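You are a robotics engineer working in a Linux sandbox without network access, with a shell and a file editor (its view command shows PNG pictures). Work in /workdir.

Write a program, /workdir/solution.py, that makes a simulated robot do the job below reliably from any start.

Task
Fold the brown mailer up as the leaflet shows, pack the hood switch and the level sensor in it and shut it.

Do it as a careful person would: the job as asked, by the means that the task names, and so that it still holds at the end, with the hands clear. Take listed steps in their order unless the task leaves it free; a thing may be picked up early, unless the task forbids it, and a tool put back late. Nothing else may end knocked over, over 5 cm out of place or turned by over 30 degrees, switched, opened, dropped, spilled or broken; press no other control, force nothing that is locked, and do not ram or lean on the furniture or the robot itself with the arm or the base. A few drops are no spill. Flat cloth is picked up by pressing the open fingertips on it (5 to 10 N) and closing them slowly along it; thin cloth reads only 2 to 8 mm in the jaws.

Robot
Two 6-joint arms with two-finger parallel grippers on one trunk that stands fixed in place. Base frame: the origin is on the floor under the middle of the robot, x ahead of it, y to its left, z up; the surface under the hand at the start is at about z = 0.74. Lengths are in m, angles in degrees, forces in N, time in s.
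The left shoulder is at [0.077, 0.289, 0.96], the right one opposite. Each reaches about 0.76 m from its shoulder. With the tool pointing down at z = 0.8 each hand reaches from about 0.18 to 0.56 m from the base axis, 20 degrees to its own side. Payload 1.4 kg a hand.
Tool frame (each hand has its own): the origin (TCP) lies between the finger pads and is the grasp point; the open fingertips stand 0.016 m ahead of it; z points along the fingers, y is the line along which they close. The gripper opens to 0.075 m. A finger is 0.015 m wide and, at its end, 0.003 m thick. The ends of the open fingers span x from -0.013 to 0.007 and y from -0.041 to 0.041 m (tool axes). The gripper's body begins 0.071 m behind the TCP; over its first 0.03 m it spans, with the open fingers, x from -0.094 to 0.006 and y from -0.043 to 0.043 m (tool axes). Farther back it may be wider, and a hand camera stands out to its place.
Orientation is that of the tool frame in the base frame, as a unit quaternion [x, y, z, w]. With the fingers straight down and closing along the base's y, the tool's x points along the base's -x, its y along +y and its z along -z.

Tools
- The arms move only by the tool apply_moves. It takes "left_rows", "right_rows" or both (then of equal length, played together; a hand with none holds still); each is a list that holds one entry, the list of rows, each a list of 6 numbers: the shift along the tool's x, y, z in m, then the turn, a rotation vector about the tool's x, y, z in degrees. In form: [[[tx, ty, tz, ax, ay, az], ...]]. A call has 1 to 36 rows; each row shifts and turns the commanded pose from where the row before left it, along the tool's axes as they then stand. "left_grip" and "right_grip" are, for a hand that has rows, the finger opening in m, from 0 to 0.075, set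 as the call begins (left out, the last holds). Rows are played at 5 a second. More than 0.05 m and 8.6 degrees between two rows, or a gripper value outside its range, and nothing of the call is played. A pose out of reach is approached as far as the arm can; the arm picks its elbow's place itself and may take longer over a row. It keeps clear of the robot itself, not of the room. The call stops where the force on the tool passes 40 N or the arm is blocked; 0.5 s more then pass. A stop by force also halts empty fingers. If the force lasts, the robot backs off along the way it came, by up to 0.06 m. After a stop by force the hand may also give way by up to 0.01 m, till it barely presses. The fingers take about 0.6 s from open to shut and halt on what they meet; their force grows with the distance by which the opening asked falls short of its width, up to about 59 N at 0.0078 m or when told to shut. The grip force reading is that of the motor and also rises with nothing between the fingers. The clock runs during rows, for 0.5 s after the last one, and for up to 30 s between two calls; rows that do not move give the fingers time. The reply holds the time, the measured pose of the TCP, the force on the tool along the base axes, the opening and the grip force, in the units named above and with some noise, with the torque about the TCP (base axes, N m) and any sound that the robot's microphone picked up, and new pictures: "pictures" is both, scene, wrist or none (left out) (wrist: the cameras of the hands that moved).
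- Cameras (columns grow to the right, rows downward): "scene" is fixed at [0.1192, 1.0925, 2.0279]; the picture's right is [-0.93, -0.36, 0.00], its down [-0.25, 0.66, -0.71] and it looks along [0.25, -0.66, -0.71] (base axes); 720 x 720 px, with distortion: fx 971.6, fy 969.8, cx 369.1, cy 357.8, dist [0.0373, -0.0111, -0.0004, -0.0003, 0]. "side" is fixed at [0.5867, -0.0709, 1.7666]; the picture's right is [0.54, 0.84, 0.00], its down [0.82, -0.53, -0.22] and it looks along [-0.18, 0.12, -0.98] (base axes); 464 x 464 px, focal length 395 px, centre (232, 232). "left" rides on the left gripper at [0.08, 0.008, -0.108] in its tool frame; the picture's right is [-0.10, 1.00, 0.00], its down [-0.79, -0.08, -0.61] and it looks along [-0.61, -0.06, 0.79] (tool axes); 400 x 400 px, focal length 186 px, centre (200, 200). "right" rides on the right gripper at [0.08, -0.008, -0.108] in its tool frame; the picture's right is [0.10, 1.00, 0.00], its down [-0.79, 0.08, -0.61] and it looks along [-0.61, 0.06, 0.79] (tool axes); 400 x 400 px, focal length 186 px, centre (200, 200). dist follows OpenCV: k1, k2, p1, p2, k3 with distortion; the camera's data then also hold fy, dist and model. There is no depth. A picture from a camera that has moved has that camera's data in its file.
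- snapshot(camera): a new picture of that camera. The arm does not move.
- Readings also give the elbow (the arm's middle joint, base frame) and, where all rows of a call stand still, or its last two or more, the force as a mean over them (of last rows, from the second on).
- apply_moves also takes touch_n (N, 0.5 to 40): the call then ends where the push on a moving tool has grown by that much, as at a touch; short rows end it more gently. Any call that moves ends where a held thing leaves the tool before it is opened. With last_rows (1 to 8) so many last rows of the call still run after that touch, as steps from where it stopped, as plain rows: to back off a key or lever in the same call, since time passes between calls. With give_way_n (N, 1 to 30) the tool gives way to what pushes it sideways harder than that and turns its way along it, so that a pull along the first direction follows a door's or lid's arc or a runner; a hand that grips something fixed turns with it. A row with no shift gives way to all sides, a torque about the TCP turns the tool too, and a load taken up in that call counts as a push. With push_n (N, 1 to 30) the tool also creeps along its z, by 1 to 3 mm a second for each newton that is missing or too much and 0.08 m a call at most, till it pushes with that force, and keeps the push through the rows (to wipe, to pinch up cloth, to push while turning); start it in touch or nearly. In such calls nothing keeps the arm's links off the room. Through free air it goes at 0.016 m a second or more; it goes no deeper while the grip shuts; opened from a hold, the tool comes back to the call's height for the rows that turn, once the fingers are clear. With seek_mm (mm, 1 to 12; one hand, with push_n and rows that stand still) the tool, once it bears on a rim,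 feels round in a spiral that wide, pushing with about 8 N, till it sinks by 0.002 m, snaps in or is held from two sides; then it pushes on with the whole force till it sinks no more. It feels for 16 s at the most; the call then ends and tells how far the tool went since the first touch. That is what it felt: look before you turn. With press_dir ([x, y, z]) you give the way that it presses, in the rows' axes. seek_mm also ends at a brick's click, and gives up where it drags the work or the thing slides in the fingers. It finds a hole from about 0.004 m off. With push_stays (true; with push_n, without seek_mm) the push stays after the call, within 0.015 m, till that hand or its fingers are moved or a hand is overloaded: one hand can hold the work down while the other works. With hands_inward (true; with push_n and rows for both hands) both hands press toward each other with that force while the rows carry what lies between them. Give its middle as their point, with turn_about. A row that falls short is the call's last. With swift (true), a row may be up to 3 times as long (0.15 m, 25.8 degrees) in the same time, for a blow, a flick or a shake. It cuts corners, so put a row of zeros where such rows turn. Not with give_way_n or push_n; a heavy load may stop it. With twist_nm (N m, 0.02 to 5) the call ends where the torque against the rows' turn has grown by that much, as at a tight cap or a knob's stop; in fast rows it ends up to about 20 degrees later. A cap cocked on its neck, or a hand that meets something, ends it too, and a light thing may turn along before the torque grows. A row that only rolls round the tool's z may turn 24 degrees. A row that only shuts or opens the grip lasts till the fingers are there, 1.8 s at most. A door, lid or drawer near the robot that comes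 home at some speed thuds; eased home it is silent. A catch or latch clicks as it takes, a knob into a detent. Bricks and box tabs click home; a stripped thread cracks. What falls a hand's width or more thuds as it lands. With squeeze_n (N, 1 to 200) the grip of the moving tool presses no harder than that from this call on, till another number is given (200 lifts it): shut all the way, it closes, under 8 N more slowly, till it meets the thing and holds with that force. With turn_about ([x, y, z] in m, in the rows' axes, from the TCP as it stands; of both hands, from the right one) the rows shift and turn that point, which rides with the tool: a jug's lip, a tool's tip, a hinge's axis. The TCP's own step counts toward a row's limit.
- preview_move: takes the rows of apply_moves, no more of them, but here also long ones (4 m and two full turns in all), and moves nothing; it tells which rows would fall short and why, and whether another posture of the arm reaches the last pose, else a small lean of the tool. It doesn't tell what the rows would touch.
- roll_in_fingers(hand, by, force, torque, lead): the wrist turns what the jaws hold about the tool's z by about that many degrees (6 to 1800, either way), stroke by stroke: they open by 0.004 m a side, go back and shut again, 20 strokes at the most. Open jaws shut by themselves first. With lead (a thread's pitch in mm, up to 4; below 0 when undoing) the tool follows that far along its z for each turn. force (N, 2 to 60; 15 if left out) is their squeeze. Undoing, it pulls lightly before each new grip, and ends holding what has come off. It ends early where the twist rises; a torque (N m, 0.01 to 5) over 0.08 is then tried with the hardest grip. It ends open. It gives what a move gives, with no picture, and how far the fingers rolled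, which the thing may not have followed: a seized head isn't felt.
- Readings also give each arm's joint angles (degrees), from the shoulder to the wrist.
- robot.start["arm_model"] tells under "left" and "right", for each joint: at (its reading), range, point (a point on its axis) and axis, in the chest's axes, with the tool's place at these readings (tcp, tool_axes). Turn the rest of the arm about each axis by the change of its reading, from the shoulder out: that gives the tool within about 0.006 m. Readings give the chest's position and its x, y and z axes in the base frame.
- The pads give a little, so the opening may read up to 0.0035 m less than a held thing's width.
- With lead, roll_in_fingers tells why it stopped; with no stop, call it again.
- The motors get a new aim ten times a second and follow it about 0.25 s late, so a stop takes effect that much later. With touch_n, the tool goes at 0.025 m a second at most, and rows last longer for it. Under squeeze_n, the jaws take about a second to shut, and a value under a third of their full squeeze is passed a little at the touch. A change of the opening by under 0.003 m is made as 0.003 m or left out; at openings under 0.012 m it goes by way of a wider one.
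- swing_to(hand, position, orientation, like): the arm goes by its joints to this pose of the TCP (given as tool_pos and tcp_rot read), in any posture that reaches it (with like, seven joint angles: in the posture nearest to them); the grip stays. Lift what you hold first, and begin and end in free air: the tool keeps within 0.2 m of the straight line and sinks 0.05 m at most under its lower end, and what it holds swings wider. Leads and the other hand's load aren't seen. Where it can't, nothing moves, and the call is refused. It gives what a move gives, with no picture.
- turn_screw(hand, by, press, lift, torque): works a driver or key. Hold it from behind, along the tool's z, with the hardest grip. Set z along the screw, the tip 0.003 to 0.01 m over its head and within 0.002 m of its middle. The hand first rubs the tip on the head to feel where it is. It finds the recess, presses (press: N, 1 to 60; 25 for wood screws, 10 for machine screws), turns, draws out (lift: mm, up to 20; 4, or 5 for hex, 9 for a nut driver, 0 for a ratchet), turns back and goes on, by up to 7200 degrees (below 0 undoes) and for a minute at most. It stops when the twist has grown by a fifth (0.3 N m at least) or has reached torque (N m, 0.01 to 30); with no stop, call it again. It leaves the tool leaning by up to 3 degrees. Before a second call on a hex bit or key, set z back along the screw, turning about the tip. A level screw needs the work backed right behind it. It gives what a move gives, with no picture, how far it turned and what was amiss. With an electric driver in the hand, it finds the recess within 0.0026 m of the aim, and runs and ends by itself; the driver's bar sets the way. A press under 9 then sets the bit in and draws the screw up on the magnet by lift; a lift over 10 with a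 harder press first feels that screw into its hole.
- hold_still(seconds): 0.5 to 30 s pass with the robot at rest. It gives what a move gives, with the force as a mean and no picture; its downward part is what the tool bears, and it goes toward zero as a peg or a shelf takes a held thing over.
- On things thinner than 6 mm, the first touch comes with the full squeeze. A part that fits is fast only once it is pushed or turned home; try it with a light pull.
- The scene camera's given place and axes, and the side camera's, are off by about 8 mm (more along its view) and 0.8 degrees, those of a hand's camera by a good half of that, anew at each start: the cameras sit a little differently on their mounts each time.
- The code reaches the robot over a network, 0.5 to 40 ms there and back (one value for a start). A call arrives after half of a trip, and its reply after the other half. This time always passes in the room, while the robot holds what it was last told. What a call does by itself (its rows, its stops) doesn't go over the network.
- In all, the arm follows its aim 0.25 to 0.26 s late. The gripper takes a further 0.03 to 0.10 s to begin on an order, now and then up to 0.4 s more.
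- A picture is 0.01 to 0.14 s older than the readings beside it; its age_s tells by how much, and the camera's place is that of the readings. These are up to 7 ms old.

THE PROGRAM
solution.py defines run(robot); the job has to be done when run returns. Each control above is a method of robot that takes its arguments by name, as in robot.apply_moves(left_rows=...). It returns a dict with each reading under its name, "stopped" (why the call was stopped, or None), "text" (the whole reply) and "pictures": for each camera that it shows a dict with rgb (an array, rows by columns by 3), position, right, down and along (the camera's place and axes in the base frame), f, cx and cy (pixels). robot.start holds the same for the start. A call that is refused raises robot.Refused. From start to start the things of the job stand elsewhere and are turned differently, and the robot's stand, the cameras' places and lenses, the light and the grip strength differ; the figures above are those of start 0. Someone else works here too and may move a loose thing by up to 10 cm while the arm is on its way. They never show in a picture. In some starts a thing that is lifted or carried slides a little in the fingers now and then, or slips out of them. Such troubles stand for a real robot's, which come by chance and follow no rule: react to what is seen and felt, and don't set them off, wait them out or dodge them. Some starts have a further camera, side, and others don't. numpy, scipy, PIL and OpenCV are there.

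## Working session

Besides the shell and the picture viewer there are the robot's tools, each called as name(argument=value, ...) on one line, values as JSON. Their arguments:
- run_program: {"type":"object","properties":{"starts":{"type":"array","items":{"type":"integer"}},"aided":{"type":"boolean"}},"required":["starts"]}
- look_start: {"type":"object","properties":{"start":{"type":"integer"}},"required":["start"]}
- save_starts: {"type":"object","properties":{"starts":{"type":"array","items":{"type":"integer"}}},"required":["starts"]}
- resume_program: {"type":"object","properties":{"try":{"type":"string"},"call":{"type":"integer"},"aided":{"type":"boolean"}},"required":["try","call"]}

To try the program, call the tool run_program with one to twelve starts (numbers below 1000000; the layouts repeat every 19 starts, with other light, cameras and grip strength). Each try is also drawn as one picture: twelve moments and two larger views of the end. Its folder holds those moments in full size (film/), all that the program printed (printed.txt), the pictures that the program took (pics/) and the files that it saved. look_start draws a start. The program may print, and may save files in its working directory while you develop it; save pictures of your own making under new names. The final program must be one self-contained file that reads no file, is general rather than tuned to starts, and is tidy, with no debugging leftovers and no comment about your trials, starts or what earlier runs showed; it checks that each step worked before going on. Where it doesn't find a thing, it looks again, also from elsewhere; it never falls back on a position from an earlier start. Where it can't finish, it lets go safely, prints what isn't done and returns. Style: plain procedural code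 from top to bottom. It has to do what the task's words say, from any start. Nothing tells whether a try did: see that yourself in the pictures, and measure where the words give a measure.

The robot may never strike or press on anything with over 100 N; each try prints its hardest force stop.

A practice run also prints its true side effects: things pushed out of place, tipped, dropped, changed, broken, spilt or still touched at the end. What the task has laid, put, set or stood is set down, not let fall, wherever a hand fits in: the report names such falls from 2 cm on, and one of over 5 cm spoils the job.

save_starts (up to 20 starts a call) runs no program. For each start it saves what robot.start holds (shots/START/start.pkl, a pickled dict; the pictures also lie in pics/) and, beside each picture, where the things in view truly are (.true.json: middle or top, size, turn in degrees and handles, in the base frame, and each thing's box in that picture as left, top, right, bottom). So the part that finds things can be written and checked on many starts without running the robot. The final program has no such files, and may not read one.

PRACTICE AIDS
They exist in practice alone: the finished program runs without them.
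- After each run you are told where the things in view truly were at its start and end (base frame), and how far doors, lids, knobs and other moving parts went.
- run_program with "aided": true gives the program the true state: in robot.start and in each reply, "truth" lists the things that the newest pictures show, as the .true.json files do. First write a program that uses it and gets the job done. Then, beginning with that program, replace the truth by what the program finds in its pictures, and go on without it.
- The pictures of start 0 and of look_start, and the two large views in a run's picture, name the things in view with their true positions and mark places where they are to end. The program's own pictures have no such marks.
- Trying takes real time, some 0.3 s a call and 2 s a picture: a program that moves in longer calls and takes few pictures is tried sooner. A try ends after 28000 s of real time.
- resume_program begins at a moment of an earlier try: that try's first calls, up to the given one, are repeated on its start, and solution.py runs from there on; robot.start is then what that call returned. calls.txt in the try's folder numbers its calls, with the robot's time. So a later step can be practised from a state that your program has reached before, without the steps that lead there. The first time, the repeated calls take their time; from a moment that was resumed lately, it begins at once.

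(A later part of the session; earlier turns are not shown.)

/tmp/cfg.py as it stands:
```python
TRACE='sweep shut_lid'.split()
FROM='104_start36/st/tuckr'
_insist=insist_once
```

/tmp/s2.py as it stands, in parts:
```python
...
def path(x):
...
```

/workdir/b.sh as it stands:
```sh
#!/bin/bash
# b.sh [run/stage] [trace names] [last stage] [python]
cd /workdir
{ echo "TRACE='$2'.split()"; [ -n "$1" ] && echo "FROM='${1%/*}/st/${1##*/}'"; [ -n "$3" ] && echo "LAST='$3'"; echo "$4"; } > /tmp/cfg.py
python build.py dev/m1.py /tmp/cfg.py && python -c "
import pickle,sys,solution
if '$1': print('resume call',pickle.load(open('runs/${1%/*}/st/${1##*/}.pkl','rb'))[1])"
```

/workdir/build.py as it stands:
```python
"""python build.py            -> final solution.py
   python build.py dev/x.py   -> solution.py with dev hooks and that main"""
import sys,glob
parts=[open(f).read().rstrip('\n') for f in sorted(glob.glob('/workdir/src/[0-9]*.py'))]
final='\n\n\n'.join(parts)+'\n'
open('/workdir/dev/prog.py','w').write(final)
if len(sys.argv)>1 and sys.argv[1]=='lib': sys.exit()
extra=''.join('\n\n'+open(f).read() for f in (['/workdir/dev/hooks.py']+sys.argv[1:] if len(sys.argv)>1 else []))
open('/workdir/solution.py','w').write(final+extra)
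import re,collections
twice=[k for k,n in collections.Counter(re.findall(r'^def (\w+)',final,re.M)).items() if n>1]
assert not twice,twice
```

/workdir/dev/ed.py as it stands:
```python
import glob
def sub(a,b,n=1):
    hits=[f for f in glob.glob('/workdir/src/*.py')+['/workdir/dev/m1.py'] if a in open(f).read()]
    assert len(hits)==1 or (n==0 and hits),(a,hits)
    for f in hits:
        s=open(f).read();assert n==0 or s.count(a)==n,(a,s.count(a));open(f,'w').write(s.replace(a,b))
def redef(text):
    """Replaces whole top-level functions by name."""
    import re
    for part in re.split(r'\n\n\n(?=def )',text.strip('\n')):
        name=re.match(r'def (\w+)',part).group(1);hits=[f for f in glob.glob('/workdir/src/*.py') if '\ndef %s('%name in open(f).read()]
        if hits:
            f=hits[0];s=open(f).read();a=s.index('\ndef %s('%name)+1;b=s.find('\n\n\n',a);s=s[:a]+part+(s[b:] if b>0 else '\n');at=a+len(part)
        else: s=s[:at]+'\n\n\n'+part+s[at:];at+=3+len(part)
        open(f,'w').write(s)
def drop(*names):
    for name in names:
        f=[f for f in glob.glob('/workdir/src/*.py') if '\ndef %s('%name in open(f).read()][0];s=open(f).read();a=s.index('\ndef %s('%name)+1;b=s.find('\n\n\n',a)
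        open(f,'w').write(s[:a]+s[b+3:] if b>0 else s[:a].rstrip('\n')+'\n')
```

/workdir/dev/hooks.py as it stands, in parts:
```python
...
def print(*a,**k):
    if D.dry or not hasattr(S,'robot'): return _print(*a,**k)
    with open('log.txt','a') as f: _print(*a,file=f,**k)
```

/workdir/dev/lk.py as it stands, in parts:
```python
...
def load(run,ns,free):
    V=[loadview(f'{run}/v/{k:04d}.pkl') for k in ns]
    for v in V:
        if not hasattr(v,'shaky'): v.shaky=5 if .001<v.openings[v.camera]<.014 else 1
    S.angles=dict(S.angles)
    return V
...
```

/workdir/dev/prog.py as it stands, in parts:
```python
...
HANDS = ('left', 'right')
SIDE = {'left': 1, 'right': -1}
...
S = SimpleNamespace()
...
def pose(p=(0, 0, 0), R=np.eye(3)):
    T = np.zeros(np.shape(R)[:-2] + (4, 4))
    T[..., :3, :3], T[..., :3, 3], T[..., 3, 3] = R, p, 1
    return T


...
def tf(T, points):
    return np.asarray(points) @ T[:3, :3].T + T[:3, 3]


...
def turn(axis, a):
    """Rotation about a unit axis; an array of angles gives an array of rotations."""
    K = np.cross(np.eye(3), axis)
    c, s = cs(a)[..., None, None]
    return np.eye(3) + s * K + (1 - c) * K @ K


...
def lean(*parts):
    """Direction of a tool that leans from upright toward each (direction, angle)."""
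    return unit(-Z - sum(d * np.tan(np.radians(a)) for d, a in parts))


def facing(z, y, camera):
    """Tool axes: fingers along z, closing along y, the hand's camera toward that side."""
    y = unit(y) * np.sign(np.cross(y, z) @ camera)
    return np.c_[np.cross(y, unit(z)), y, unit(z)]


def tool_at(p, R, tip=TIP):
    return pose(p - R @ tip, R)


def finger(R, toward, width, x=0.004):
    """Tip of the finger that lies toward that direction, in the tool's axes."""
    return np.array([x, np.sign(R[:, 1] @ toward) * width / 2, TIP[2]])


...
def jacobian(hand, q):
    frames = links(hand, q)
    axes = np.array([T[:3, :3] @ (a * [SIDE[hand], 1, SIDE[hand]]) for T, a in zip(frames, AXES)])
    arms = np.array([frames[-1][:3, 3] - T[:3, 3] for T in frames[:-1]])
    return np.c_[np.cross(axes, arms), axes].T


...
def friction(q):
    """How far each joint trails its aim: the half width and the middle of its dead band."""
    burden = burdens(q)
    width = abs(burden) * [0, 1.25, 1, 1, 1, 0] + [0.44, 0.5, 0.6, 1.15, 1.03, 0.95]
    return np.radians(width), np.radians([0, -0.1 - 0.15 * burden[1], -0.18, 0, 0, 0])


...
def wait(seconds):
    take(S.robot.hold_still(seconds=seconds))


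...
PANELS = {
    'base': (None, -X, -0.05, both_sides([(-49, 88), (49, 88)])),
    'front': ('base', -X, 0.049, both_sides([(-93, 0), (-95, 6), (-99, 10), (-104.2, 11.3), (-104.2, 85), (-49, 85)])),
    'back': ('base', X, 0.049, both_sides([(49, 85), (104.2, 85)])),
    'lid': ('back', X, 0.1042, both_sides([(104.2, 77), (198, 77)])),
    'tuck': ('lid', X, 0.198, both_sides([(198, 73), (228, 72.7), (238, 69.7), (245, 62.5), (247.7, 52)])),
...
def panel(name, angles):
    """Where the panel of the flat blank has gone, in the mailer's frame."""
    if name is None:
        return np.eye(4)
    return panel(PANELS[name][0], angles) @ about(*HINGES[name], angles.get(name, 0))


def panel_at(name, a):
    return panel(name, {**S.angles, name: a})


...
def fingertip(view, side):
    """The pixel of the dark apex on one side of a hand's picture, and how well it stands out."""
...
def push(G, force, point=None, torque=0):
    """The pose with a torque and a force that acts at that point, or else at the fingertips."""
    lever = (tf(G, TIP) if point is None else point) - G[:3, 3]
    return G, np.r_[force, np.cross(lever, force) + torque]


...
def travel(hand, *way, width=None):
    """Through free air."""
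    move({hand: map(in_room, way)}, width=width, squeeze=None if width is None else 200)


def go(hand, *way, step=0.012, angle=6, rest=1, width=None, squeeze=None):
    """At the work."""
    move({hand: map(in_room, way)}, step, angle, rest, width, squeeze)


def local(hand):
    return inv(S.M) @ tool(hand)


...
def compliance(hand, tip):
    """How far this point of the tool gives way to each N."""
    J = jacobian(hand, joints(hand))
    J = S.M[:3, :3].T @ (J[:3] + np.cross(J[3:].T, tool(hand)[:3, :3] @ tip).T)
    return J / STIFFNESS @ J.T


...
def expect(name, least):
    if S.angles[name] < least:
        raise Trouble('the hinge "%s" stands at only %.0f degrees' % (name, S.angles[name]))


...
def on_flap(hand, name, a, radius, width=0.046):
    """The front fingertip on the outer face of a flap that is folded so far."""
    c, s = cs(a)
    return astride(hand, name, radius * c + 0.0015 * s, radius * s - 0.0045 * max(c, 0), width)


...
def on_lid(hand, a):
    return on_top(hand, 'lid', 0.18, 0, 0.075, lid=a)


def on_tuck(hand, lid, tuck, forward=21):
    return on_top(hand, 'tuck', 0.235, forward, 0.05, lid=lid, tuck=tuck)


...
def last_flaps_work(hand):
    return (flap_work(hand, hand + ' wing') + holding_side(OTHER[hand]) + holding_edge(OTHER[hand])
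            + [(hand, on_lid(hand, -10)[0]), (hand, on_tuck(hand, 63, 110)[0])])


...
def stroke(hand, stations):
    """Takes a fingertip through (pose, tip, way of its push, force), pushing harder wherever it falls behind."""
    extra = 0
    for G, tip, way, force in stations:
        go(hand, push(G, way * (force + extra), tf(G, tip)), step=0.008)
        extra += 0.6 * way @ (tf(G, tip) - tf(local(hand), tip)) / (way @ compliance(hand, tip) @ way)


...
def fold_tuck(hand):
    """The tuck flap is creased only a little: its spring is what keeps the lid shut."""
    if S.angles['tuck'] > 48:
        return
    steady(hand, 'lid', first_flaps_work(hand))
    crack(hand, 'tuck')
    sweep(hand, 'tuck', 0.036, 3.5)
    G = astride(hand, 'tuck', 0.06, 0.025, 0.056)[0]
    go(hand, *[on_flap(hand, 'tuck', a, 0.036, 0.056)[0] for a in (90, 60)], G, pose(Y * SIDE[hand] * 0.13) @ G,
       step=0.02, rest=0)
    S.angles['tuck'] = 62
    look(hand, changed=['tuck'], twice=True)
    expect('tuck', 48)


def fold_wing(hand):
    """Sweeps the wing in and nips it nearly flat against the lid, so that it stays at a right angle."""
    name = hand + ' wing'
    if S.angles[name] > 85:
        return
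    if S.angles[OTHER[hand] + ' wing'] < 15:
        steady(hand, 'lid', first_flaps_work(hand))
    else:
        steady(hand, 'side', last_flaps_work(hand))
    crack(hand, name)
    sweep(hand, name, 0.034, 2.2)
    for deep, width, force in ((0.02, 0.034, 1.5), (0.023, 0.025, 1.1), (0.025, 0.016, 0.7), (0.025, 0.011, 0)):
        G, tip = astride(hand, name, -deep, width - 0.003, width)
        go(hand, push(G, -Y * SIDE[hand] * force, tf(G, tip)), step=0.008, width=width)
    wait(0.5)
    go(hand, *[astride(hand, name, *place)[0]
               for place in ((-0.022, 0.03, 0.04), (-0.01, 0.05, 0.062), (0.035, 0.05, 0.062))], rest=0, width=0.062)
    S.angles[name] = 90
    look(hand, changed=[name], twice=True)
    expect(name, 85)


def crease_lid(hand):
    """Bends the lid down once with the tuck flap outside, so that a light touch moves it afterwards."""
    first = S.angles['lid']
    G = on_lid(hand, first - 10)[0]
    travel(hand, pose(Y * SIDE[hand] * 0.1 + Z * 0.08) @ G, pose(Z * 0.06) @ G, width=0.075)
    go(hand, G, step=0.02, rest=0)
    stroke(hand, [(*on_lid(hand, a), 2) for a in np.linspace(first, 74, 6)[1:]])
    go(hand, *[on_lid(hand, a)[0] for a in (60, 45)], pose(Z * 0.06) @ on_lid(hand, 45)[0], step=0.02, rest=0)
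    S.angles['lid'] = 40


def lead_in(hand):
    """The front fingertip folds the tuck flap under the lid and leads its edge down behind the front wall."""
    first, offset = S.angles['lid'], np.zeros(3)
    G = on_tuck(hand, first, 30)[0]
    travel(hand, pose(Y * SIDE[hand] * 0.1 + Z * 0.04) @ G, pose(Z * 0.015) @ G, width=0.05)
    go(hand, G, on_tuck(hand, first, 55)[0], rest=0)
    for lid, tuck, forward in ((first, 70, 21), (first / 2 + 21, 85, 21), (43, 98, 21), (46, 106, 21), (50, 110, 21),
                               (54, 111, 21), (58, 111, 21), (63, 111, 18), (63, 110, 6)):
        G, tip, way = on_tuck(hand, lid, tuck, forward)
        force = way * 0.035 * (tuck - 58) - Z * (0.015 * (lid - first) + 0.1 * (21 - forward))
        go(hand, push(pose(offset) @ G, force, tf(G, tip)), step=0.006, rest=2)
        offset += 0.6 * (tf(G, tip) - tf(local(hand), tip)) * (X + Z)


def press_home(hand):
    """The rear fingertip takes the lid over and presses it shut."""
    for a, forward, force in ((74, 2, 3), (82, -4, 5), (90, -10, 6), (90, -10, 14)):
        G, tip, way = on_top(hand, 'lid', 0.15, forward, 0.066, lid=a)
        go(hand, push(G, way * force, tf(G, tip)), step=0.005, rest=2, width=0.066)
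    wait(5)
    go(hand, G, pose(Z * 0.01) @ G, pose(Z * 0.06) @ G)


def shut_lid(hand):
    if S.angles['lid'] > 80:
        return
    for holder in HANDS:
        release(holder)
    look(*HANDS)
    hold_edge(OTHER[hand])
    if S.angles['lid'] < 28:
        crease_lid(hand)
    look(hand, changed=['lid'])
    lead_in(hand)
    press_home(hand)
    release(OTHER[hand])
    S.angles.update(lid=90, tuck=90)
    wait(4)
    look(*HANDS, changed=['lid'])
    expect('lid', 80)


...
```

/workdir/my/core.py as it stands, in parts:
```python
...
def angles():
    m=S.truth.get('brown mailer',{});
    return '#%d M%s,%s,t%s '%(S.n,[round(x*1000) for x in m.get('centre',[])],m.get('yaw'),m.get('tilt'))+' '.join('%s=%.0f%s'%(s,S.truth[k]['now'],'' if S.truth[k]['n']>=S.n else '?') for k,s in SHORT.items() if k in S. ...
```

```bash
cd /workdir && cat > dev/mv2.py <<'E'
import sys,pickle,numpy as np
sys.path.insert(0,'/workdir/dev');import prog as P
np.set_printoptions(precision=1,suppress=True,linewidth=200)
for m in pickle.load(open(f'/workdir/runs/{sys.argv[1]}/moves.pkl','rb')):
    if int(sys.argv[2])<=m['n']<=int(sys.argv[3]):
        w,mid=P.friction(m['q']);J=P.jacobian(m['h'],m['q'])
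        print('#%d'%m['n'],m['h'][0],m['who'][1],'e',m['e']*1000,'dq',np.degrees(m['q']-m['want'])[:5],'mv',np.degrees(m['q']-m['before'])[:5],'lag',np.degrees(m['lag']-mid)[:5],'w',np.degrees(w)[:5],'F',m['load'][:3])
E
python dev/mv2.py 107_start36 395 411; python dev/mv2.py 106_start36 444 460
```

```text
#395 r sweep e [ 0.7  5.8 -6. ] dq [ 0.7  0.3  1.  -2.   0.3] mv [ 13.3  24.7 -47.   13.9  -0.6] lag [-1.1  1.5 -2.2  3.3 -1.5] w [0.4 1.7 1.2 1.3 1.2] F [0. 0. 0.]
#397 r sweep e [ 2.8  1.7 -6.6] dq [ 0.4  0.5  0.5 -1.5  1. ] mv [ 0.2 -0.9  9.  -8.1  1. ] lag [ 0.1 -2.2  0.6  0.1  0.2] w [0.4 1.7 1.2 1.3 1.2] F [0. 0. 0.]
#399 r stroke e [ 7.7  0.4 -3.4] dq [ 0.   0.6 -0.1 -1.6  1. ] mv [ 0.2 -1.9  3.9 -3.   0.2] lag [ 0.6 -2.   1.7  1.8 -2.4] w [0.4 1.7 1.2 1.3 1.2] F [-1.2  0.1 -1.1]
#401 r stroke e [ 9.1  0.2 -1.2] dq [-0.1  0.3 -0.  -1.9  0.9] mv [ 0.  -1.3  3.1 -2.5  0.1] lag [ 1.  -1.2  2.   3.3 -2.1] w [0.4 1.7 1.2 1.3 1.2] F [-1.9  0.1 -2.6]
#403 r stroke e [11.2  0.2  2.7] dq [-0.3 -0.  -0.1 -2.2  0.8] mv [-0.1 -1.1  2.6 -2.4  0.1] lag [ 1.1 -0.5  2.3  3.9 -1.3] w [0.4 1.7 1.2 1.3 1.1] F [-1.7  0.1 -3.7]
#405 r stroke e [9.6 0.1 2.3] dq [-0.2  0.1 -0.4 -1.5  0.7] mv [ 0.1 -0.2  1.9 -1.3  0.1] lag [ 0.9 -0.4  2.7  5.  -0.5] w [0.4 1.7 1.2 1.3 1.2] F [-1.   0.1 -4.6]
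#407 r stroke e [11.   0.6  3.1] dq [-0.3  0.2 -0.6 -1.7  0.7] mv [-0.1  0.1  1.5 -2.1  0.1] lag [ 0.7 -0.4  2.8  1.3  0.2] w [0.4 1.7 1.2 1.3 1.1] F [ 0.  -0.  -5.1]
#409 r stroke e [-13.2  -0.8 -23.8] dq [0.8 2.5 0.7 0.9 0.2] mv [ 0.8  2.9  2.2  1.1 -0.5] lag [-0.3  0.8  1.3  0.2  1.4] w [0.4 1.7 1.1 1.3 1.2] F [ 1.1 -0.1 -5.3]
#411 r stroke e [-15.2  -2.1 -15.1] dq [ 0.5  1.3  0.7  1.9 -0.3] mv [-0.3 -0.3  0.3 -0.2 -0.7] lag [-1.1 -2.4 -1.6 -3.8  0.3] w [0.4 1.7 1.1 1.3 1.2] F [ 0.9 -0.1 -1.9]
#444 r sweep e [5.3 2.2 0.3] dq [-0.   0.   0.2 -1.7 -0.2] mv [ 16.2  24.2 -45.1  12.5  -0.6] lag [-0.4  1.7 -1.4  3.  -1. ] w [0.4 1.7 1.2 1.3 1.2] F [0. 0. 0.]
#446 r sweep e [-0.9  1.3 -0. ] dq [ 0.3  0.2 -0.5  0.5  0.2] mv [ 0.5  0.1  7.1 -5.7  0.5] lag [ 0.2 -1.9  1.6 -1.8  0.9] w [0.4 1.7 1.1 1.3 1.2] F [0. 0. 0.]
#448 r sweep e [-0.4 -0.2 -1.3] dq [ 0.   0.1  0.  -0.   0.1] mv [ 0.  -1.4  3.8 -2.5 -0.1] lag [ 0.4 -1.7  1.3 -0.7 -1.3] w [0.4 1.7 1.1 1.3 1.2] F [-0.4  0.  -0.4]
#450 r sweep e [-3.1  0.2 -3.7] dq [ 0.1  0.3  0.2  0.3 -0.2] mv [ 0.2 -0.8  3.1 -1.7 -0.1] lag [ 0.6 -1.5  1.5  0.2 -0.9] w [0.4 1.7 1.1 1.3 1.2] F [-1.3  0.  -1.7]
#452 r sweep e [-1.3 -0.1 -3.4] dq [ 0.1  0.1  0.5 -0.3  0.2] mv [ 0.1 -0.8  2.8 -2.7  0.6] lag [ 0.5 -1.   1.5  1.1  1.5] w [0.4 1.7 1.1 1.3 1.2] F [-1.4 -0.1 -2.5]
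#454 r sweep e [ 0.8 -0.7 -0.2] dq [-0.1  0.2 -0.2  0.2  0. ] mv [-0.2 -0.3  1.5 -1.5 -0.3] lag [ 0.5 -1.2  2.   0.2 -0.4] w [0.4 1.6 1.1 1.3 1.2] F [-0.9 -0.4 -2.2]
#456 r sweep e [ 1.4 -0.3  3.5] dq [-0.1 -0.4 -0.  -0.1 -0.1] mv [-0.1 -0.4  1.8 -2.1 -0.1] lag [ 0.6 -0.6  1.7 -0.1  0.2] w [0.4 1.6 1.1 1.3 1.2] F [-0.5 -0.4 -2.4]
#458 r sweep e [ 1.6 -0.6  1. ] dq [-0.1 -0.3  0.3 -0.6  0.2] mv [-0.2  0.7  1.1 -1.8  0.3] lag [ 0.4  2.8  1.4 -0.4  1.8] w [0.4 1.6 1.1 1.3 1.2] F [ 0.1 -0.1 -3. ]
#460 r sweep e [-1.   2.4  0.9] dq [-0.   0.1 -0.1 -0.  -0.9] mv [-0.3  1.2 -0.2 -0.5 -1.3] lag [-0.1  2.4  0.3 -1.6  1.2] w [0.4 1.7 1.1 1.3 1.2] F [ 0.7 -0.1 -3. ]
```

```bash
cd /workdir && PYTHONPATH=dev python - <<'E'
from ed import *
redef('''def stroke(hand, name, place, last, force):
    """Bends a panel with a fingertip that pushes harder where it falls behind, and stays where it has slid to."""
    first, extra, slid = S.angles[name], 0, 0
    for a in np.arange(last, first + 8, -12)[::-1]:
        (G, tip), R = place(a), panel_at(name, a)[:3, :3]
        way, outward, point = R[:, 2], R @ PANELS[name][1], tf(G, tip)
        wrench = push(G, way * (force * min(1, (a - first) / 30) + extra), point)[1]
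        go(hand, (pose(outward * slid) @ G, wrench), step=0.008)
        lag = point - tf(local(hand), tip)
        extra += 0.6 * way @ lag / (way @ compliance(hand, tip) @ way)
        slid = -0.8 * outward @ lag


def sweep(hand, name, radius, force):
    """Folds the flap past a right angle with the front fingertip."""
    first, width = S.angles[name], 0.056
    travel(hand, *[on_flap(hand, name, first - a, 0.068, width)[0] for a in (0, 18)], width=width)
    go(hand, *[on_flap(hand, name, first - a, radius, width)[0] for a in (22, 3)], step=0.008)
    stroke(hand, name, lambda a: on_flap(hand, name, a, radius, width), 114, force)


def on_top(hand, name, u, forward, width, **angles):
    """The rear fingertip on the lid or the front one on the tuck flap, the tool leaning so far forward; and that tip."""
    R = turn(Y, -forward) @ facing(lean((Y * SIDE[hand], 38)), X, Y * SIDE[hand])
    tip = finger(R, X if name == 'lid' else -X, width, 0.006)
    return tool_at(tf(panel(name, {**S.angles, **angles}), [u, -SIDE[hand] * 0.012, 0]), R, tip), tip
''')
sub("    stroke(hand, [(*on_lid(hand, a), 2) for a in np.linspace(first, 74, 6)[1:]])","    stroke(hand, 'lid', lambda a: on_lid(hand, a), 74, 2.2)")
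sub('''        G, tip, way = on_tuck(hand, lid, tuck, forward)
        force = way * 0.035 * (tuck - 58)''','''        G, tip = on_tuck(hand, lid, tuck, forward)
        force = turn(Y, -lid - tuck) @ -X * 0.04 * (tuck - 55)''')
sub('''        G, tip, way = on_top(hand, 'lid', 0.15, forward, 0.066, lid=a)
        go(hand, push(G, way * force''','''        G, tip = on_top(hand, 'lid', 0.15, forward, 0.066, lid=a)
        go(hand, push(G, -Z * force''')
sub("sweep(hand, 'tuck', 0.036, 3.5)","sweep(hand, 'tuck', 0.038, 3.5)")
sub("if S.angles['tuck'] > 48:","if S.angles['tuck'] > 43:")
sub("expect('tuck', 48)","expect('tuck', 43)")
E
./b.sh 104_start36/tuckr "stroke shut_lid" "" "_insist=insist_once"
```

```text
resume call 372
```

resume_program(try="104_start36", call=372, aided=true)

```text
start 36: the program ran to its end; ended at 722 s after 85 calls; force stops 0; side effects: returns box lid is still touched; returns box left dust is still touched; picture: runs/108_start36/film.png
truly, at the start (base frame, m): brown mailer middle [0.246, 0.059, 0.741], turned -80.0 degrees; hood switch middle [0.269, 0.34, 0.748], turned -92.0 degrees; brown mailer inside top [0.25, 0.059, 0.743], turned -80.0 degrees; level sensor middle [0.395, -0.221, 0.748], turned -101.0 degrees; brown mailer right back ear middle [0.338, -0.033, 0.741], turned to 0.0 degrees (shut 90.0, open 0.0); brown mailer right wall top middle [0.271, -0.086, 0.741], turned to -0.0 degrees (shut 90.0, open 0.0); brown mailer right inner wall middle [0.277, -0.116, 0.741], turned to -0.0 degrees (shut 90.0, open 0.0); brown mailer right outer wall middle [0.266, -0.056, 0.741], turned to -0.0 degrees (shut 90.0, open 0.0); brown mailer right lid wing middle [0.412, -0.011, 0.741], turned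 to 0.0 degrees (shut 90.0, open 0.0); brown mailer right front ear middle [0.19, -0.059, 0.741], turned to -0.0 degrees (shut 90.0, open 0.0); brown mailer back wall middle [0.322, 0.072, 0.741], turned to -0.0 degrees (shut 90.0, open 0.0); brown mailer left back ear middle [0.302, 0.176, 0.741], turned to 0.0 degrees (shut 90.0, open 0.0); brown mailer left lid wing middle [0.379, 0.18, 0.741], turned to 0.0 degrees (shut 90.0, open 0.0); brown mailer lid middle [0.395, 0.085, 0.741], turned to -0.0 degrees (shut 90.0, open 0.0); brown mailer left wall top middle [0.221, 0.203, 0.741], turned to -0.0 degrees (shut 90.0, open 0.0); brown mailer left inner wall middle [0.216, 0.233, 0.741], turned to -0.0 degrees (shut 90.0, open 0.0)
truly, at the end (base frame, m): brown mailer middle [0.411, -0.043, 0.745], turned -94.0 degrees; hood switch middle [0.401, -0.008, 0.756], turned 178.0 degrees; brown mailer inside top [0.415, -0.043, 0.746], turned -94.0 degrees; level sensor middle [0.395, -0.071, 0.756], turned -32.0 degrees; brown mailer left lid wing middle [0.472, 0.05, 0.844], turned to -2.8 degrees (shut 90.0, open 0.0); brown mailer left wall top middle [0.42, 0.042, 0.8], turned to 87.6 degrees (shut 90.0, open 0.0); brown mailer left inner wall middle [0.418, 0.038, 0.774], turned to 91.6 degrees (shut 90.0, open 0.0); brown mailer left outer wall middle [0.418, 0.045, 0.773], turned to 89.5 degrees (shut 90.0, open 0.0); brown mailer lid middle [0.465, -0.046, 0.844], turned to 3.0 degrees (shut 90.0, open 0.0); brown mailer back wall middle [0.462, -0.046, 0.769], turned to 89.9 degrees (shut 90.0, open 0.0); brown mailer tuck flap middle [0.445, -0.045, 0.902], turned to 63.6 degrees (shut 90.0, open 0.0); brown mailer right lid wing middle [0.443, -0.133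, 0.844], turned to 55.1 degrees (shut 90.0, open 0.0); brown mailer front wall middle [0.364, -0.04, 0.776], turned to 89.5 degrees (shut 90.0, open 0.0); brown mailer right wall top middle [0.409, -0.128, 0.8], turned to 90.7 degrees (shut 90.0, open 0.0); brown mailer right outer wall middle [0.407, -0.131, 0.773], turned to 89.5 degrees (shut 90.0, open 0.0); brown mailer right inner wall middle [0.408, -0.124, 0.773], turned to 88.6 degrees (shut 90.0, open 0.0)
truly, parts that move: brown mailer right back ear turns from 90 (shut) to 0 (open) degrees: 0 at the start, 0 to 89.4 on the way, 89.4 at the end; brown mailer right wall top turns from 90 (shut) to 0 (open) degrees: -0 at the start, -0 to 90.7 on the way, 90.7 at the end; brown mailer right inner wall turns from 90 (shut) to 0 (open) degrees: -0 at the start, -0 to 88.6 on the way, 88.6 at the end; brown mailer right outer wall turns from 90 (shut) to 0 (open) degrees: -0 at the start, -0 to 89.5 on the way, 89.5 at the end; brown mailer right lid wing turns from 90 (shut) to 0 (open) degrees: 0 at the start, -1.2 to 107.1 on the way, 55.1 at the end; brown mailer right front ear turns from 90 (shut) to 0 (open) degrees: -0 at the start, -0 to 89.4 on the way, 89.4 at the end; brown mailer back wall turns from 90 (shut) to 0 (open) degrees: -0 at the start, -0 to 91.3 on the way, 89.9 at the end; brown mailer left back ear turns from 90 (shut) to 0 (open) degrees: 0 at the start, 0 to 0 on the way, 0 at the end
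FAIL the hinge "right wing" stands at only 55 degrees
```

```bash
cd /workdir; cut -c1-200 runs/108_start36/log.txt
```

```text
-- tuckr 372
#375 632s  0.80 [402 66 4] e[-1 1 -0.0] tuck=-1/-12 lw=-3/-8 lt=88/90 rw=-1/-6
#383 642s  0.76 [411 -2 -3] e[-2 0 0.5] tuck=-1/-8
#393 655s tuck 0.84 [404 -8 -4] e[-0 0 0.4] tuck=26/28
  #397 r [87 -28 178] [32 -28 176] L38 w55.6/0 F 12 4 3  tuck=37
  #399 r [82 -29 173] [27 -29 171] L38 w55.6/0 F 11 1 6  tuck=51
  #401 r [79 -28 168] [24 -28 166] L38 w55.6/0 F 11 2 7  tuck=62
  #403 r [76 -28 161] [21 -28 159] L38 w55.6/0 F 9 2 6  tuck=77
  #405 r [76 -28 153] [20 -28 151] L38 w56.0/0 F 2 -2 8  tuck=94
  #407 r [77 -28 142] [21 -28 141] L38 w56.0/0 F 1 1 9  tuck=117
  #409 r [69 -32 130] [13 -32 131] L37 w56.0/1 F 5 4 3  tuck=123
#415 676s tuck 0.81 [404 -8 -4] e[-1 0 0.5] tuck=64/63
-- wingr 415
#420 682s  0.77 [409 -40 -5] e[-1 -0 0.4]
#430 695s rw 0.77 [408 -43 -5] e[-2 1 0.4] rw=24/24
  #434 r [84 -102 90] [28 -103 93] L74 w55.6/0 F 10 -6 -5  rw=52
  #436 r [78 -97 91] [22 -99 93] L74 w55.6/0 F 8 -5 -4  rw=64
  #438 r [72 -92 92] [17 -93 94] L74 w55.6/0 F 9 -5 -5  rw=75
  #440 r [69 -87 92] [14 -88 94] L74 w55.6/0 F 9 -6 -4  rw=83
  #442 r [66 -79 90] [10 -80 93] L73 w55.6/0 F 8 -5 -5  rw=95
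  #444 r [65 -69 91] [9 -71 93] L73 w55.6/0 F 7 -5 -4  rw=107
  #446 r [59 -56 91] [3 -58 95] L74 w56.0/1 F 7 -3 -3  rw=99
#457 722s rw 0.78 [411 -43 -4] e[0 0 0.2] base=4/3 lid=3/1 rw=55/55
FAIL the hinge "right wing" stands at only 55 degrees
```

```bash
cd /workdir && PYTHONPATH=dev python - <<'E'
from ed import *
redef('''def stroke(hand, name, place, last, force):
    """Bends a panel with a fingertip that pushes harder where it falls behind and never strains toward the edge."""
    first, extra, nearer = S.angles[name], 0, 0
    for a in np.arange(last, first + 8, -12)[::-1]:
        (G, tip), R = place(a), panel_at(name, a)[:3, :3]
        way, outward, point = R[:, 2], R @ PANELS[name][1], tf(G, tip)
        wrench = push(G, way * (force * min(1, (a - first) / 30) + extra), point)[1]
        go(hand, (pose(-outward * nearer) @ G, wrench), step=0.008)
        lag = point - tf(local(hand), tip)
        extra += 0.6 * way @ lag / (way @ compliance(hand, tip) @ way)
        nearer = 0.7 * abs(outward @ lag)


def sweep(hand, name, radius, last, force):
    """Folds the flap past a right angle with the front fingertip."""
    first, width = S.angles[name], 0.056
    travel(hand, *[on_flap(hand, name, first - a, 0.068, width)[0] for a in (0, 18)], width=width)
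    go(hand, *[on_flap(hand, name, first - a, radius, width)[0] for a in (22, 3)], step=0.008)
    stroke(hand, name, lambda a: on_flap(hand, name, a, radius, width), last, force)
''')
sub("sweep(hand, 'tuck', 0.038, 3.5)","sweep(hand, 'tuck', 0.039, 105, 3.5)")
sub("sweep(hand, name, 0.034, 2.2)","sweep(hand, name, 0.032, 116, 2.2)")
E
./b.sh 104_start36/tuckr "stroke shut_lid" "" "
_i0=_insist
_insist=lambda step,*a,**k:(insist_once if step is shut_lid else _i0)(step,*a,**k)"
```

```text
resume call 372
```

resume_program(try="104_start36", call=372, aided=true)

```text
start 36: the program ran to its end; ended at 852 s after 214 calls; force stops 0; side effects: none; picture: runs/109_start36/film.png
truly, at the start (base frame, m): brown mailer middle [0.246, 0.059, 0.741], turned -80.0 degrees; hood switch middle [0.269, 0.34, 0.748], turned -92.0 degrees; brown mailer inside top [0.25, 0.059, 0.743], turned -80.0 degrees; level sensor middle [0.395, -0.221, 0.748], turned -101.0 degrees; brown mailer right back ear middle [0.338, -0.033, 0.741], turned to 0.0 degrees (shut 90.0, open 0.0); brown mailer right wall top middle [0.271, -0.086, 0.741], turned to -0.0 degrees (shut 90.0, open 0.0); brown mailer right inner wall middle [0.277, -0.116, 0.741], turned to -0.0 degrees (shut 90.0, open 0.0); brown mailer right outer wall middle [0.266, -0.056, 0.741], turned to -0.0 degrees (shut 90.0, open 0.0); brown mailer right lid wing middle [0.412, -0.011, 0.741], turned to 0.0 degrees (shut 90.0, open 0.0); brown mailer right front ear middle [0.19, -0.059, 0.741], turned to -0.0 degrees (shut 90.0, open 0.0); brown mailer back wall middle [0.322, 0.072, 0.741], turned to -0.0 degrees (shut 90.0, open 0.0); brown mailer left back ear middle [0.302, 0.176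, 0.741], turned to 0.0 degrees (shut 90.0, open 0.0); brown mailer left lid wing middle [0.379, 0.18, 0.741], turned to 0.0 degrees (shut 90.0, open 0.0); brown mailer lid middle [0.395, 0.085, 0.741], turned to -0.0 degrees (shut 90.0, open 0.0); brown mailer left wall top middle [0.221, 0.203, 0.741], turned to -0.0 degrees (shut 90.0, open 0.0); brown mailer left inner wall middle [0.216, 0.233, 0.741], turned to -0.0 degrees (shut 90.0, open 0.0)
truly, at the end (base frame, m): brown mailer middle [0.391, -0.036, 0.741], turned -77.0 degrees; brown mailer right wall top middle [0.41, -0.119, 0.796], turned to 94.1 degrees (shut 90.0, open 0.0); brown mailer left wall top middle [0.372, 0.047, 0.797], turned to 87.6 degrees (shut 90.0, open 0.0); brown mailer right outer wall middle [0.411, -0.122, 0.769], turned to 89.5 degrees (shut 90.0, open 0.0); brown mailer right lid wing middle [0.409, -0.11, 0.774], turned to 91.0 degrees (shut 90.0, open 0.0); brown mailer right inner wall middle [0.409, -0.115, 0.769], turned to 85.2 degrees (shut 90.0, open 0.0); brown mailer left outer wall middle [0.372, 0.05, 0.769], turned to 89.5 degrees (shut 90.0, open 0.0); brown mailer left lid wing middle [0.375, 0.039, 0.774], turned to 90.0 degrees (shut 90.0, open 0.0); brown mailer left inner wall middle [0.373, 0.043, 0.77], turned to 91.7 degrees (shut 90.0, open 0.0); brown mailer lid middle [0.392, -0.036, 0.794], turned to 91.4 degrees (shut 90.0, open 0.0); brown mailer front wall middle [0.343, -0.047, 0.769], turned to 89.2 degrees (shut 90.0, open 0.0); brown mailer tuck flap middle [0.346, -0.046, 0.768], turned to 88.1 degrees (shut 90.0, open 0.0); brown mailer back wall middle [0.438, -0.025, 0.769], turned to 91.3 degrees (shut 90.0, open 0.0); mailer leaflet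 middle [0.658, 0.161, 0.873], turned -81.0 degrees
truly, parts that move: brown mailer right back ear turns from 90 (shut) to 0 (open) degrees: 0 at the start, 0 to 90.4 on the way, 89.9 at the end; brown mailer right wall top turns from 90 (shut) to 0 (open) degrees: -0 at the start, -0 to 94.2 on the way, 94.1 at the end; brown mailer right inner wall turns from 90 (shut) to 0 (open) degrees: -0 at the start, -0 to 90 on the way, 85.2 at the end; brown mailer right outer wall turns from 90 (shut) to 0 (open) degrees: -0 at the start, -0 to 90.5 on the way, 89.5 at the end; brown mailer right lid wing turns from 90 (shut) to 0 (open) degrees: 0 at the start, -1.2 to 165.6 on the way, 91 at the end; brown mailer right front ear turns from 90 (shut) to 0 (open) degrees: -0 at the start, -0 to 90.1 on the way, 90 at the end; brown mailer back wall turns from 90 (shut) to 0 (open) degrees: -0 at the start, -0 to 91.4 on the way, 91.3 at the end; brown mailer left back ear turns from 90 (shut) to 0 (open) degrees: 0 at the start, 0 to 0 on the way, 0 at the end
The mailer is folded, packed and shut.
```

```bash
cd /workdir; cut -c1-200 runs/109_start36/log.txt
```

```text
-- tuckr 372
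#375 632s  0.83 [402 66 4] e[-1 1 0.0] tuck=-1/-11 lw=-3/-8 lt=88/90 rw=-1/-7
#383 642s  0.74 [411 -1 -3] e[-2 1 0.7] tuck=-1/-10
#393 655s tuck 0.85 [404 -8 -4] e[-0 0 0.3] tuck=26/28
  #397 r [86 -28 176] [31 -28 175] L38 w55.6/0 F 13 3 4  tuck=42
  #399 r [82 -29 171] [26 -29 170] L38 w55.6/0 F 12 2 6  tuck=54
  #401 r [79 -28 167] [24 -29 166] L38 w55.6/0 F 11 2 6  tuck=64
  #403 r [76 -28 158] [20 -28 157] L38 w56.0/0 F 9 2 6  tuck=83
  #405 r [76 -28 147] [20 -28 146] L38 w56.0/0 F 1 -1 9  tuck=105
  #407 r [76 -27 144] [20 -28 144] L38 w56.0/0 F 2 1 8  tuck=110
#413 674s tuck 0.80 [404 -8 -4] e[-1 0 0.4] tuck=56/54
-- wingr 413
#418 681s  0.79 [412 -55 -6] e[-0 -0 0.5]
#428 694s rw 0.77 [411 -59 -6] e[-1 1 0.4] rw=24/26
  #432 r [87 -100 90] [32 -101 93] L74 w55.6/0 F 10 -6 -4  rw=50
  #434 r [83 -95 89] [28 -96 93] L74 w55.6/0 F 10 -6 -3  rw=63
  #436 r [78 -88 90] [23 -89 94] L74 w55.6/0 F 10 -6 -4  rw=78
  #438 r [75 -82 91] [19 -83 95] L74 w55.6/0 F 9 -6 -5  rw=90
  #440 r [75 -78 91] [19 -79 95] L73 w55.6/0 F 9 -6 -4  rw=98
  #442 r [73 -70 91] [18 -71 95] L74 w55.6/0 F 9 -5 -5  rw=111
  #444 r [75 -62 94] [19 -63 98] L74 w55.6/0 F -3 -2 -4  rw=123
#455 721s rw 0.80 [410 -58 -6] e[-1 -0 0.4] rw=91/89
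-- wingl 455
#461 728s  0.82 [411 -58 -6] e[-1 -2 -0.0]
#469 740s  0.77 [394 -41 12] e[-1 0 -0.1]
#479 753s lw 0.81 [392 -42 13] e[-1 -1 0.1] lw=24/24 rw=91/87
  #483 l [30 102 95] [86 102 93] L73 w56.0/0 F 8 0 -4  lid=3 lw=43
  #485 l [26 97 96] [82 98 93] L73 w56.0/0 F 8 2 -4  B=91 lw=56
  #487 l [23 92 95] [79 92 93] L73 w56.0/0 F 7 1 -4  lw=69
  #489 l [22 86 96] [78 87 94] L73 w56.0/0 F 3 3 4  lw=82
  #491 l [20 79 97] [76 80 96] L73 w56.0/0 F -4 8 4  lw=96
  #493 l [23 72 98] [79 73 97] L73 w56.0/1 F -5 8 4  lid=1 lw=114
  #495 l [28 68 98] [84 68 97] L74 w56.0/0 F -6 7 3  lw=126
#506 779s lw 0.85 [391 -43 13] e[-1 0 -0.1] lw=90/90 rw=91/87
-- lidl 506
  #508 r [-27 -90 40] L47 w8.8/30 F -1 -1 -2 
  #510 r [-27 -98 40] [-27 -72 39] L47 w26.0/0 F -2 -2 2 
  #512 r [-38 -220 96] [-38 -194 95] L46 w26.0/0 F -1 0 -5 
  #514 l [-58 163 160] [16 176 158] L34 w74.8/0 F 7 -2 2 
#516 788s  0.81 [391 -43 13] e[-2 -0 -0.2]
  #518 r [-15 -110 75] L40 w8.4/0 F 0 -1 3 
  #520 r [-10 -92 53] L40 w8.4/1 F 2 -2 3 
  #522 r [-9 -93 49] L40 w9.2/4 F 6 -4 16  rt=94 ri=85
  #524 l [-19 -26 188] [56 -28 188] L38 w74.8/0 F -6 8 -3 
  #526 l [-17 -15 126] [58 -15 124] L36 w74.8/0 F 0 -1 4 
  #528 l [-40 -16 123] [36 -15 124] L36 w75.2/0 F 10 -8 -1  B=91 lid=11
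  #530 l [-57 -16 119] [19 -15 119] L37 w75.2/0 F 8 -4 1  lid=25
  #532 l [-72 -16 110] [3 -16 109] L37 w75.2/1 F 9 -7 1  lid=41
  #534 l [-79 -16 101] [-3 -15 101] L37 w75.2/1 F 7 -6 2  lid=49
  #536 l [-92 -21 93] [-16 -21 93] L38 w75.2/0 F 5 -4 3  lid=61
  #538 l [-98 -21 76] [-23 -21 76] L38 w75.2/0 F 3 -2 6  lid=75
  #540 l [-80 -24 174] [-5 -25 175] L39 w74.8/0 F -1 0 -4  lid=38
  #542 l [-59 158 160] [14 171 157] L35 w74.8/0 F 6 -5 0 
#544 810s lid 0.83 [391 -37 13] e[-0 0 -0.2] ri=85/89
  #546 l [-47 -16 157] [0 -17 174] L42 w50.0/0 F -3 7 -2 
  #548 l [-52 -11 126] [-5 -12 143] L41 w50.0/0 F 1 0 5  lid=40
  #550 l [-50 -13 117] [-3 -14 135] L42 w50.0/0 F -1 -1 5  lid=42 tuck=66
  #552 l [-51 -13 105] [-4 -14 122] L41 w50.0/1 F -2 -1 5  lid=46 tuck=75
  #554 l [-42 -13 96] [5 -14 114] L42 w50.0/0 F -3 0 6  lid=51 tuck=89
  #556 l [-41 -13 90] [6 -14 107] L42 w50.0/2 F -3 -1 6  lid=54 tuck=95
  #558 l [-39 -13 83] [8 -14 100] L42 w50.4/1 F -4 -1 6  B=90 lid=58 tuck=103
  #560 l [-39 -13 77] [8 -14 94] L42 w50.4/2 F -4 0 6  lid=62 tuck=106
  #562 l [-40 -13 70] [7 -13 87] L42 w50.4/1 F -3 -2 6  lid=66
  #564 l [-43 -14 61] [5 -14 76] L41 w50.0/1 F -7 8 3  lid=72 tuck=102
  #566 l [-35 -15 67] [16 -15 73] L38 w50.8/4 F -8 9 6  lid=68 tuck=118
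  #568 l [-52 -14 70] [14 -13 74] L38 w66.0/0 F 6 -5 0  lid=66 tuck=103
  #570 l [-45 -15 71] [21 -13 70] L39 w66.0/1 F -4 6 6 
  #572 l [-50 -14 65] [16 -13 57] L38 w66.0/1 F -4 4 5  B=91 lid=91 tuck=88
  #574 l [-53 -11 65] [12 -10 56] L38 w66.0/1 F 8 -6 8 
  #577 l [-68 -14 128] [-4 -15 115] L39 w65.6/0 F 0 -1 -6 
  #579 r [-10 -90 52] L41 w8.8/1 F 3 -2 -2 
  #581 r [-11 -131 91] L40 w8.4/0 F 0 1 -4 
  #584 l [-57 169 159] [17 182 156] L34 w74.8/0 F 5 -5 0 
#586 852s lid 0.93 [391 -36 13] e[-1 -0 0.2] lid=91/85 tuck=88/84
The mailer is folded, packed and shut.
```

```bash
cd /workdir && PYTHONPATH=dev python - <<'E'
from ed import *
redef('''def on_tuck(hand, lid, tuck, width, u=0.234):
    """From 49 degrees on, the tool turns with the lid."""
    return on_top(hand, 'tuck', u, max(0, lid - 49), width, lid=lid, tuck=tuck)


def crease_lid(hand):
    """Bends the lid half way down."""
    G = on_lid(hand, S.angles['lid'] - 10)[0]
    travel(hand, pose(Y * SIDE[hand] * 0.1 + Z * 0.08) @ G, pose(Z * 0.06) @ G, width=0.075)
    go(hand, G, step=0.015)
    stroke(hand, 'lid', lambda a: on_lid(hand, a), 48, 2.2)
    G = on_lid(hand, 28)[0]
    go(hand, G, pose(Z * 0.06) @ G, step=0.02, rest=0)
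    S.angles['lid'] = 22


def fold_by_face(hand):
    """The front fingertip presses the tuck flap under the lid, which yields a little."""
    first = S.angles['lid']
    G = on_tuck(hand, first, 30, 0.07)[0]
    travel(hand, pose(Y * SIDE[hand] * 0.1 + Z * 0.04) @ G, pose(Z * 0.015) @ G, width=0.07)
    go(hand, G, on_tuck(hand, first, 55, 0.07)[0], rest=0)
    for lid, tuck, width in ((first + 7, 70, 0.07), (first / 2 + 26, 85, 0.06), (42, 98, 0.05)):
        G, tip = on_tuck(hand, lid, tuck, width)
        go(hand, push(G, tuck_force(lid, tuck), tf(G, tip)), step=0.006, width=width)


def tuck_force(lid, tuck):
    return turn(Y, -lid - tuck) @ -X * 0.04 * (tuck - 55)


def lead_in(hand, force):
    """The jaws hold the lid and the tuck flap as a wedge, and turn that till the flap is behind the front wall."""
    offset = np.zeros(3)
    for lid, tuck, share in ((45, 107, 0), (49, 110, 0.4), (52, 111, 1), (55, 111, 1), (60, 111, 1), (66, 110, 1)):
        G, tip = on_tuck(hand, lid, tuck, 0.044)
        front = push(G, tuck_force(lid, tuck), tf(G, tip))[1]
        rear = push(G, panel_at('lid', lid)[:3, 2] * share * force, tf(G, tip * [1, -1, 1]))[1]
        go(hand, (pose(offset) @ G, front + rear), step=0.005, rest=2, width=0.044)
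        offset += 0.6 * (tf(G, tip) - tf(local(hand), tip)) * (X + Z)


def press_home(hand):
    """The front finger lets the tuck flap go, and the rear one presses the lid shut."""
    for a, forward, width, force in ((71, 8, 0.048, 4), (78, 0, 0.06, 5), (90, -8, 0.06, 6), (90, -8, 0.06, 14)):
        G, tip = on_top(hand, 'lid', 0.157, forward, width, lid=a)
        go(hand, push(G, panel_at('lid', a)[:3, 2] * force, tf(G, tip)), step=0.005, rest=2, width=width)
    wait(5)
    go(hand, G, pose(Z * 0.01) @ G, pose(Z * 0.06) @ G)
''')
sub("on_tuck(hand, 63, 110)[0]","on_tuck(hand, 66, 110, 0.044)[0]")
sub("if S.angles['lid'] < 28:","if S.angles['lid'] < 15:")
sub("    lead_in(hand)\n","    fold_by_face(hand)\n    lead_in(hand, 3.2)\n")
E
./b.sh 109_start36/lidl "shut_lid" "" "_insist=insist_once"
```

```text
resume call 506
```

resume_program(try="109_start36", call=506, aided=true)

```text
start 36: the program crashed; ended at 779 s after 0 calls; force stops 0; side effects: returns box right side is still touched; returns box right inner is still touched; returns box front is still touched; picture: runs/110_start36/film.png
truly, at the start (base frame, m): brown mailer middle [0.246, 0.059, 0.741], turned -80.0 degrees; hood switch middle [0.269, 0.34, 0.748], turned -92.0 degrees; brown mailer inside top [0.25, 0.059, 0.743], turned -80.0 degrees; level sensor middle [0.395, -0.221, 0.748], turned -101.0 degrees; brown mailer right back ear middle [0.338, -0.033, 0.741], turned to 0.0 degrees (shut 90.0, open 0.0); brown mailer right wall top middle [0.271, -0.086, 0.741], turned to -0.0 degrees (shut 90.0, open 0.0); brown mailer right inner wall middle [0.277, -0.116, 0.741], turned to -0.0 degrees (shut 90.0, open 0.0); brown mailer right outer wall middle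 [0.266, -0.056, 0.741], turned to -0.0 degrees (shut 90.0, open 0.0); brown mailer right lid wing middle [0.412, -0.011, 0.741], turned to 0.0 degrees (shut 90.0, open 0.0); brown mailer right front ear middle [0.19, -0.059, 0.741], turned to -0.0 degrees (shut 90.0, open 0.0); brown mailer back wall middle [0.322, 0.072, 0.741], turned to -0.0 degrees (shut 90.0, open 0.0); brown mailer left back ear middle [0.302, 0.176, 0.741], turned to 0.0 degrees (shut 90.0, open 0.0); brown mailer left lid wing middle [0.379, 0.18, 0.741], turned to 0.0 degrees (shut 90.0, open 0.0); brown mailer lid middle [0.395, 0.085, 0.741], turned to -0.0 degrees (shut 90.0, open 0.0); brown mailer left wall top middle [0.221, 0.203, 0.741], turned to -0.0 degrees (shut 90.0, open 0.0); brown mailer left inner wall middle [0.216, 0.233, 0.741], turned to -0.0 degrees (shut 90.0, open 0.0)
truly, at the end (base frame, m): brown mailer middle [0.391, -0.043, 0.741], turned -77.0 degrees; hood switch middle [0.376, -0.012, 0.751], turned -167.0 degrees; brown mailer inside top [0.395, -0.042, 0.743], turned -77.0 degrees; level sensor middle [0.386, -0.075, 0.751], turned -17.0 degrees; brown mailer right front ear middle [0.383, -0.132, 0.768], turned to 89.5 degrees (shut 90.0, open 0.0); brown mailer right wall top middle [0.41, -0.125, 0.796], turned to 91.4 degrees (shut 90.0, open 0.0); brown mailer right inner wall middle [0.41, -0.122, 0.77], turned to 89.1 degrees (shut 90.0, open 0.0); brown mailer right outer wall middle [0.411, -0.129, 0.769], turned to 90.0 degrees (shut 90.0, open 0.0); brown mailer right back ear middle [0.438, -0.119, 0.768], turned to 89.5 degrees (shut 90.0, open 0.0); brown mailer right lid wing middle [0.438, -0.11, 0.845], turned to 91.0 degrees (shut 90.0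, open 0.0); brown mailer front wall middle [0.343, -0.054, 0.769], turned to 89.5 degrees (shut 90.0, open 0.0); brown mailer back wall middle [0.439, -0.032, 0.769], turned to 89.8 degrees (shut 90.0, open 0.0); brown mailer lid middle [0.44, -0.031, 0.844], turned to -0.8 degrees (shut 90.0, open 0.0); brown mailer left lid wing middle [0.403, 0.039, 0.845], turned to 90.1 degrees (shut 90.0, open 0.0); brown mailer left wall top middle [0.372, 0.04, 0.797], turned to 87.6 degrees (shut 90.0, open 0.0); brown mailer tuck flap middle [0.422, -0.036, 0.905], turned to 56.2 degrees (shut 90.0, open 0.0)
truly, parts that move: brown mailer right back ear turns from 90 (shut) to 0 (open) degrees: 0 at the start, 0 to 90 on the way, 89.5 at the end; brown mailer right wall top turns from 90 (shut) to 0 (open) degrees: -0 at the start, -0 to 91.4 on the way, 91.4 at the end; brown mailer right inner wall turns from 90 (shut) to 0 (open) degrees: -0 at the start, -0 to 90 on the way, 89.1 at the end; brown mailer right outer wall turns from 90 (shut) to 0 (open) degrees: -0 at the start, -0 to 90.4 on the way, 90 at the end; brown mailer right lid wing turns from 90 (shut) to 0 (open) degrees: 0 at the start, -1.2 to 165.6 on the way, 91 at the end; brown mailer right front ear turns from 90 (shut) to 0 (open) degrees: -0 at the start, -0 to 90 on the way, 89.5 at the end; brown mailer back wall turns from 90 (shut) to 0 (open) degrees: -0 at the start, -0 to 91.4 on the way, 89.8 at the end; brown mailer left back ear turns from 90 (shut) to 0 (open) degrees: 0 at the start, 0 to 0 on the way, 0 at the end
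Traceback (most recent call last):
  File "solution.py", line 2112, in run
    try: _run(robot)
         ~~~~^^^^^^^
  File "solution.py", line 1996, in run
    shut_mailer()
    ~~~~~~~~~~~^^
  File "solution.py", line 1979, in shut_mailer
    insist(fold_tuck, first, hinges=['lid', 'tuck'])
    ~~~~~~^^^^^^^^^^^^^^^^^^^^^^^^^^^^^^^^^^^^^^^^^^
  File "solution.py", line 2095, in insist
    if name!=FROM.split('/')[-1]: return S.kept[name]
                                         ~~~~~~^^^^^^
KeyError: 'tuckl'

During handling of the above exception, another exception occurred:

Traceback (most recent call last):
  File "solution.py", line 2116, in run
    L=open('log.txt').read().split('\n');_print(*[l[:130] for l in L[:-2] if l.startswith('trying') or 'STOP' in l],L[-2][:160],sep='\n')
      ~~~~^^^^^^^^^^^
FileNotFoundError: [Errno 2] No such file or directory: 'log.txt'
```

```bash
cd /workdir; cut -c1-200 runs/110_start36/log.txt
```

```text
cut: runs/110_start36/log.txt: No such file or directory
```

```bash
cd /workdir && PYTHONPATH=dev python - <<'E'
from ed import *
sub("""        if name!=FROM.split('/')[-1]: return S.kept[name]""","""        if step is shut_lid and FROM[-4:-1]=='lid': name=FROM[-4:];what=[h for h in HANDS if h[0]==name[-1]]
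        if name!=FROM.split('/')[-1]: return S.kept.get(name)""")
E
./b.sh 109_start36/lidl "shut_lid" "" "_insist=insist_once"
```

```text
resume call 506
```

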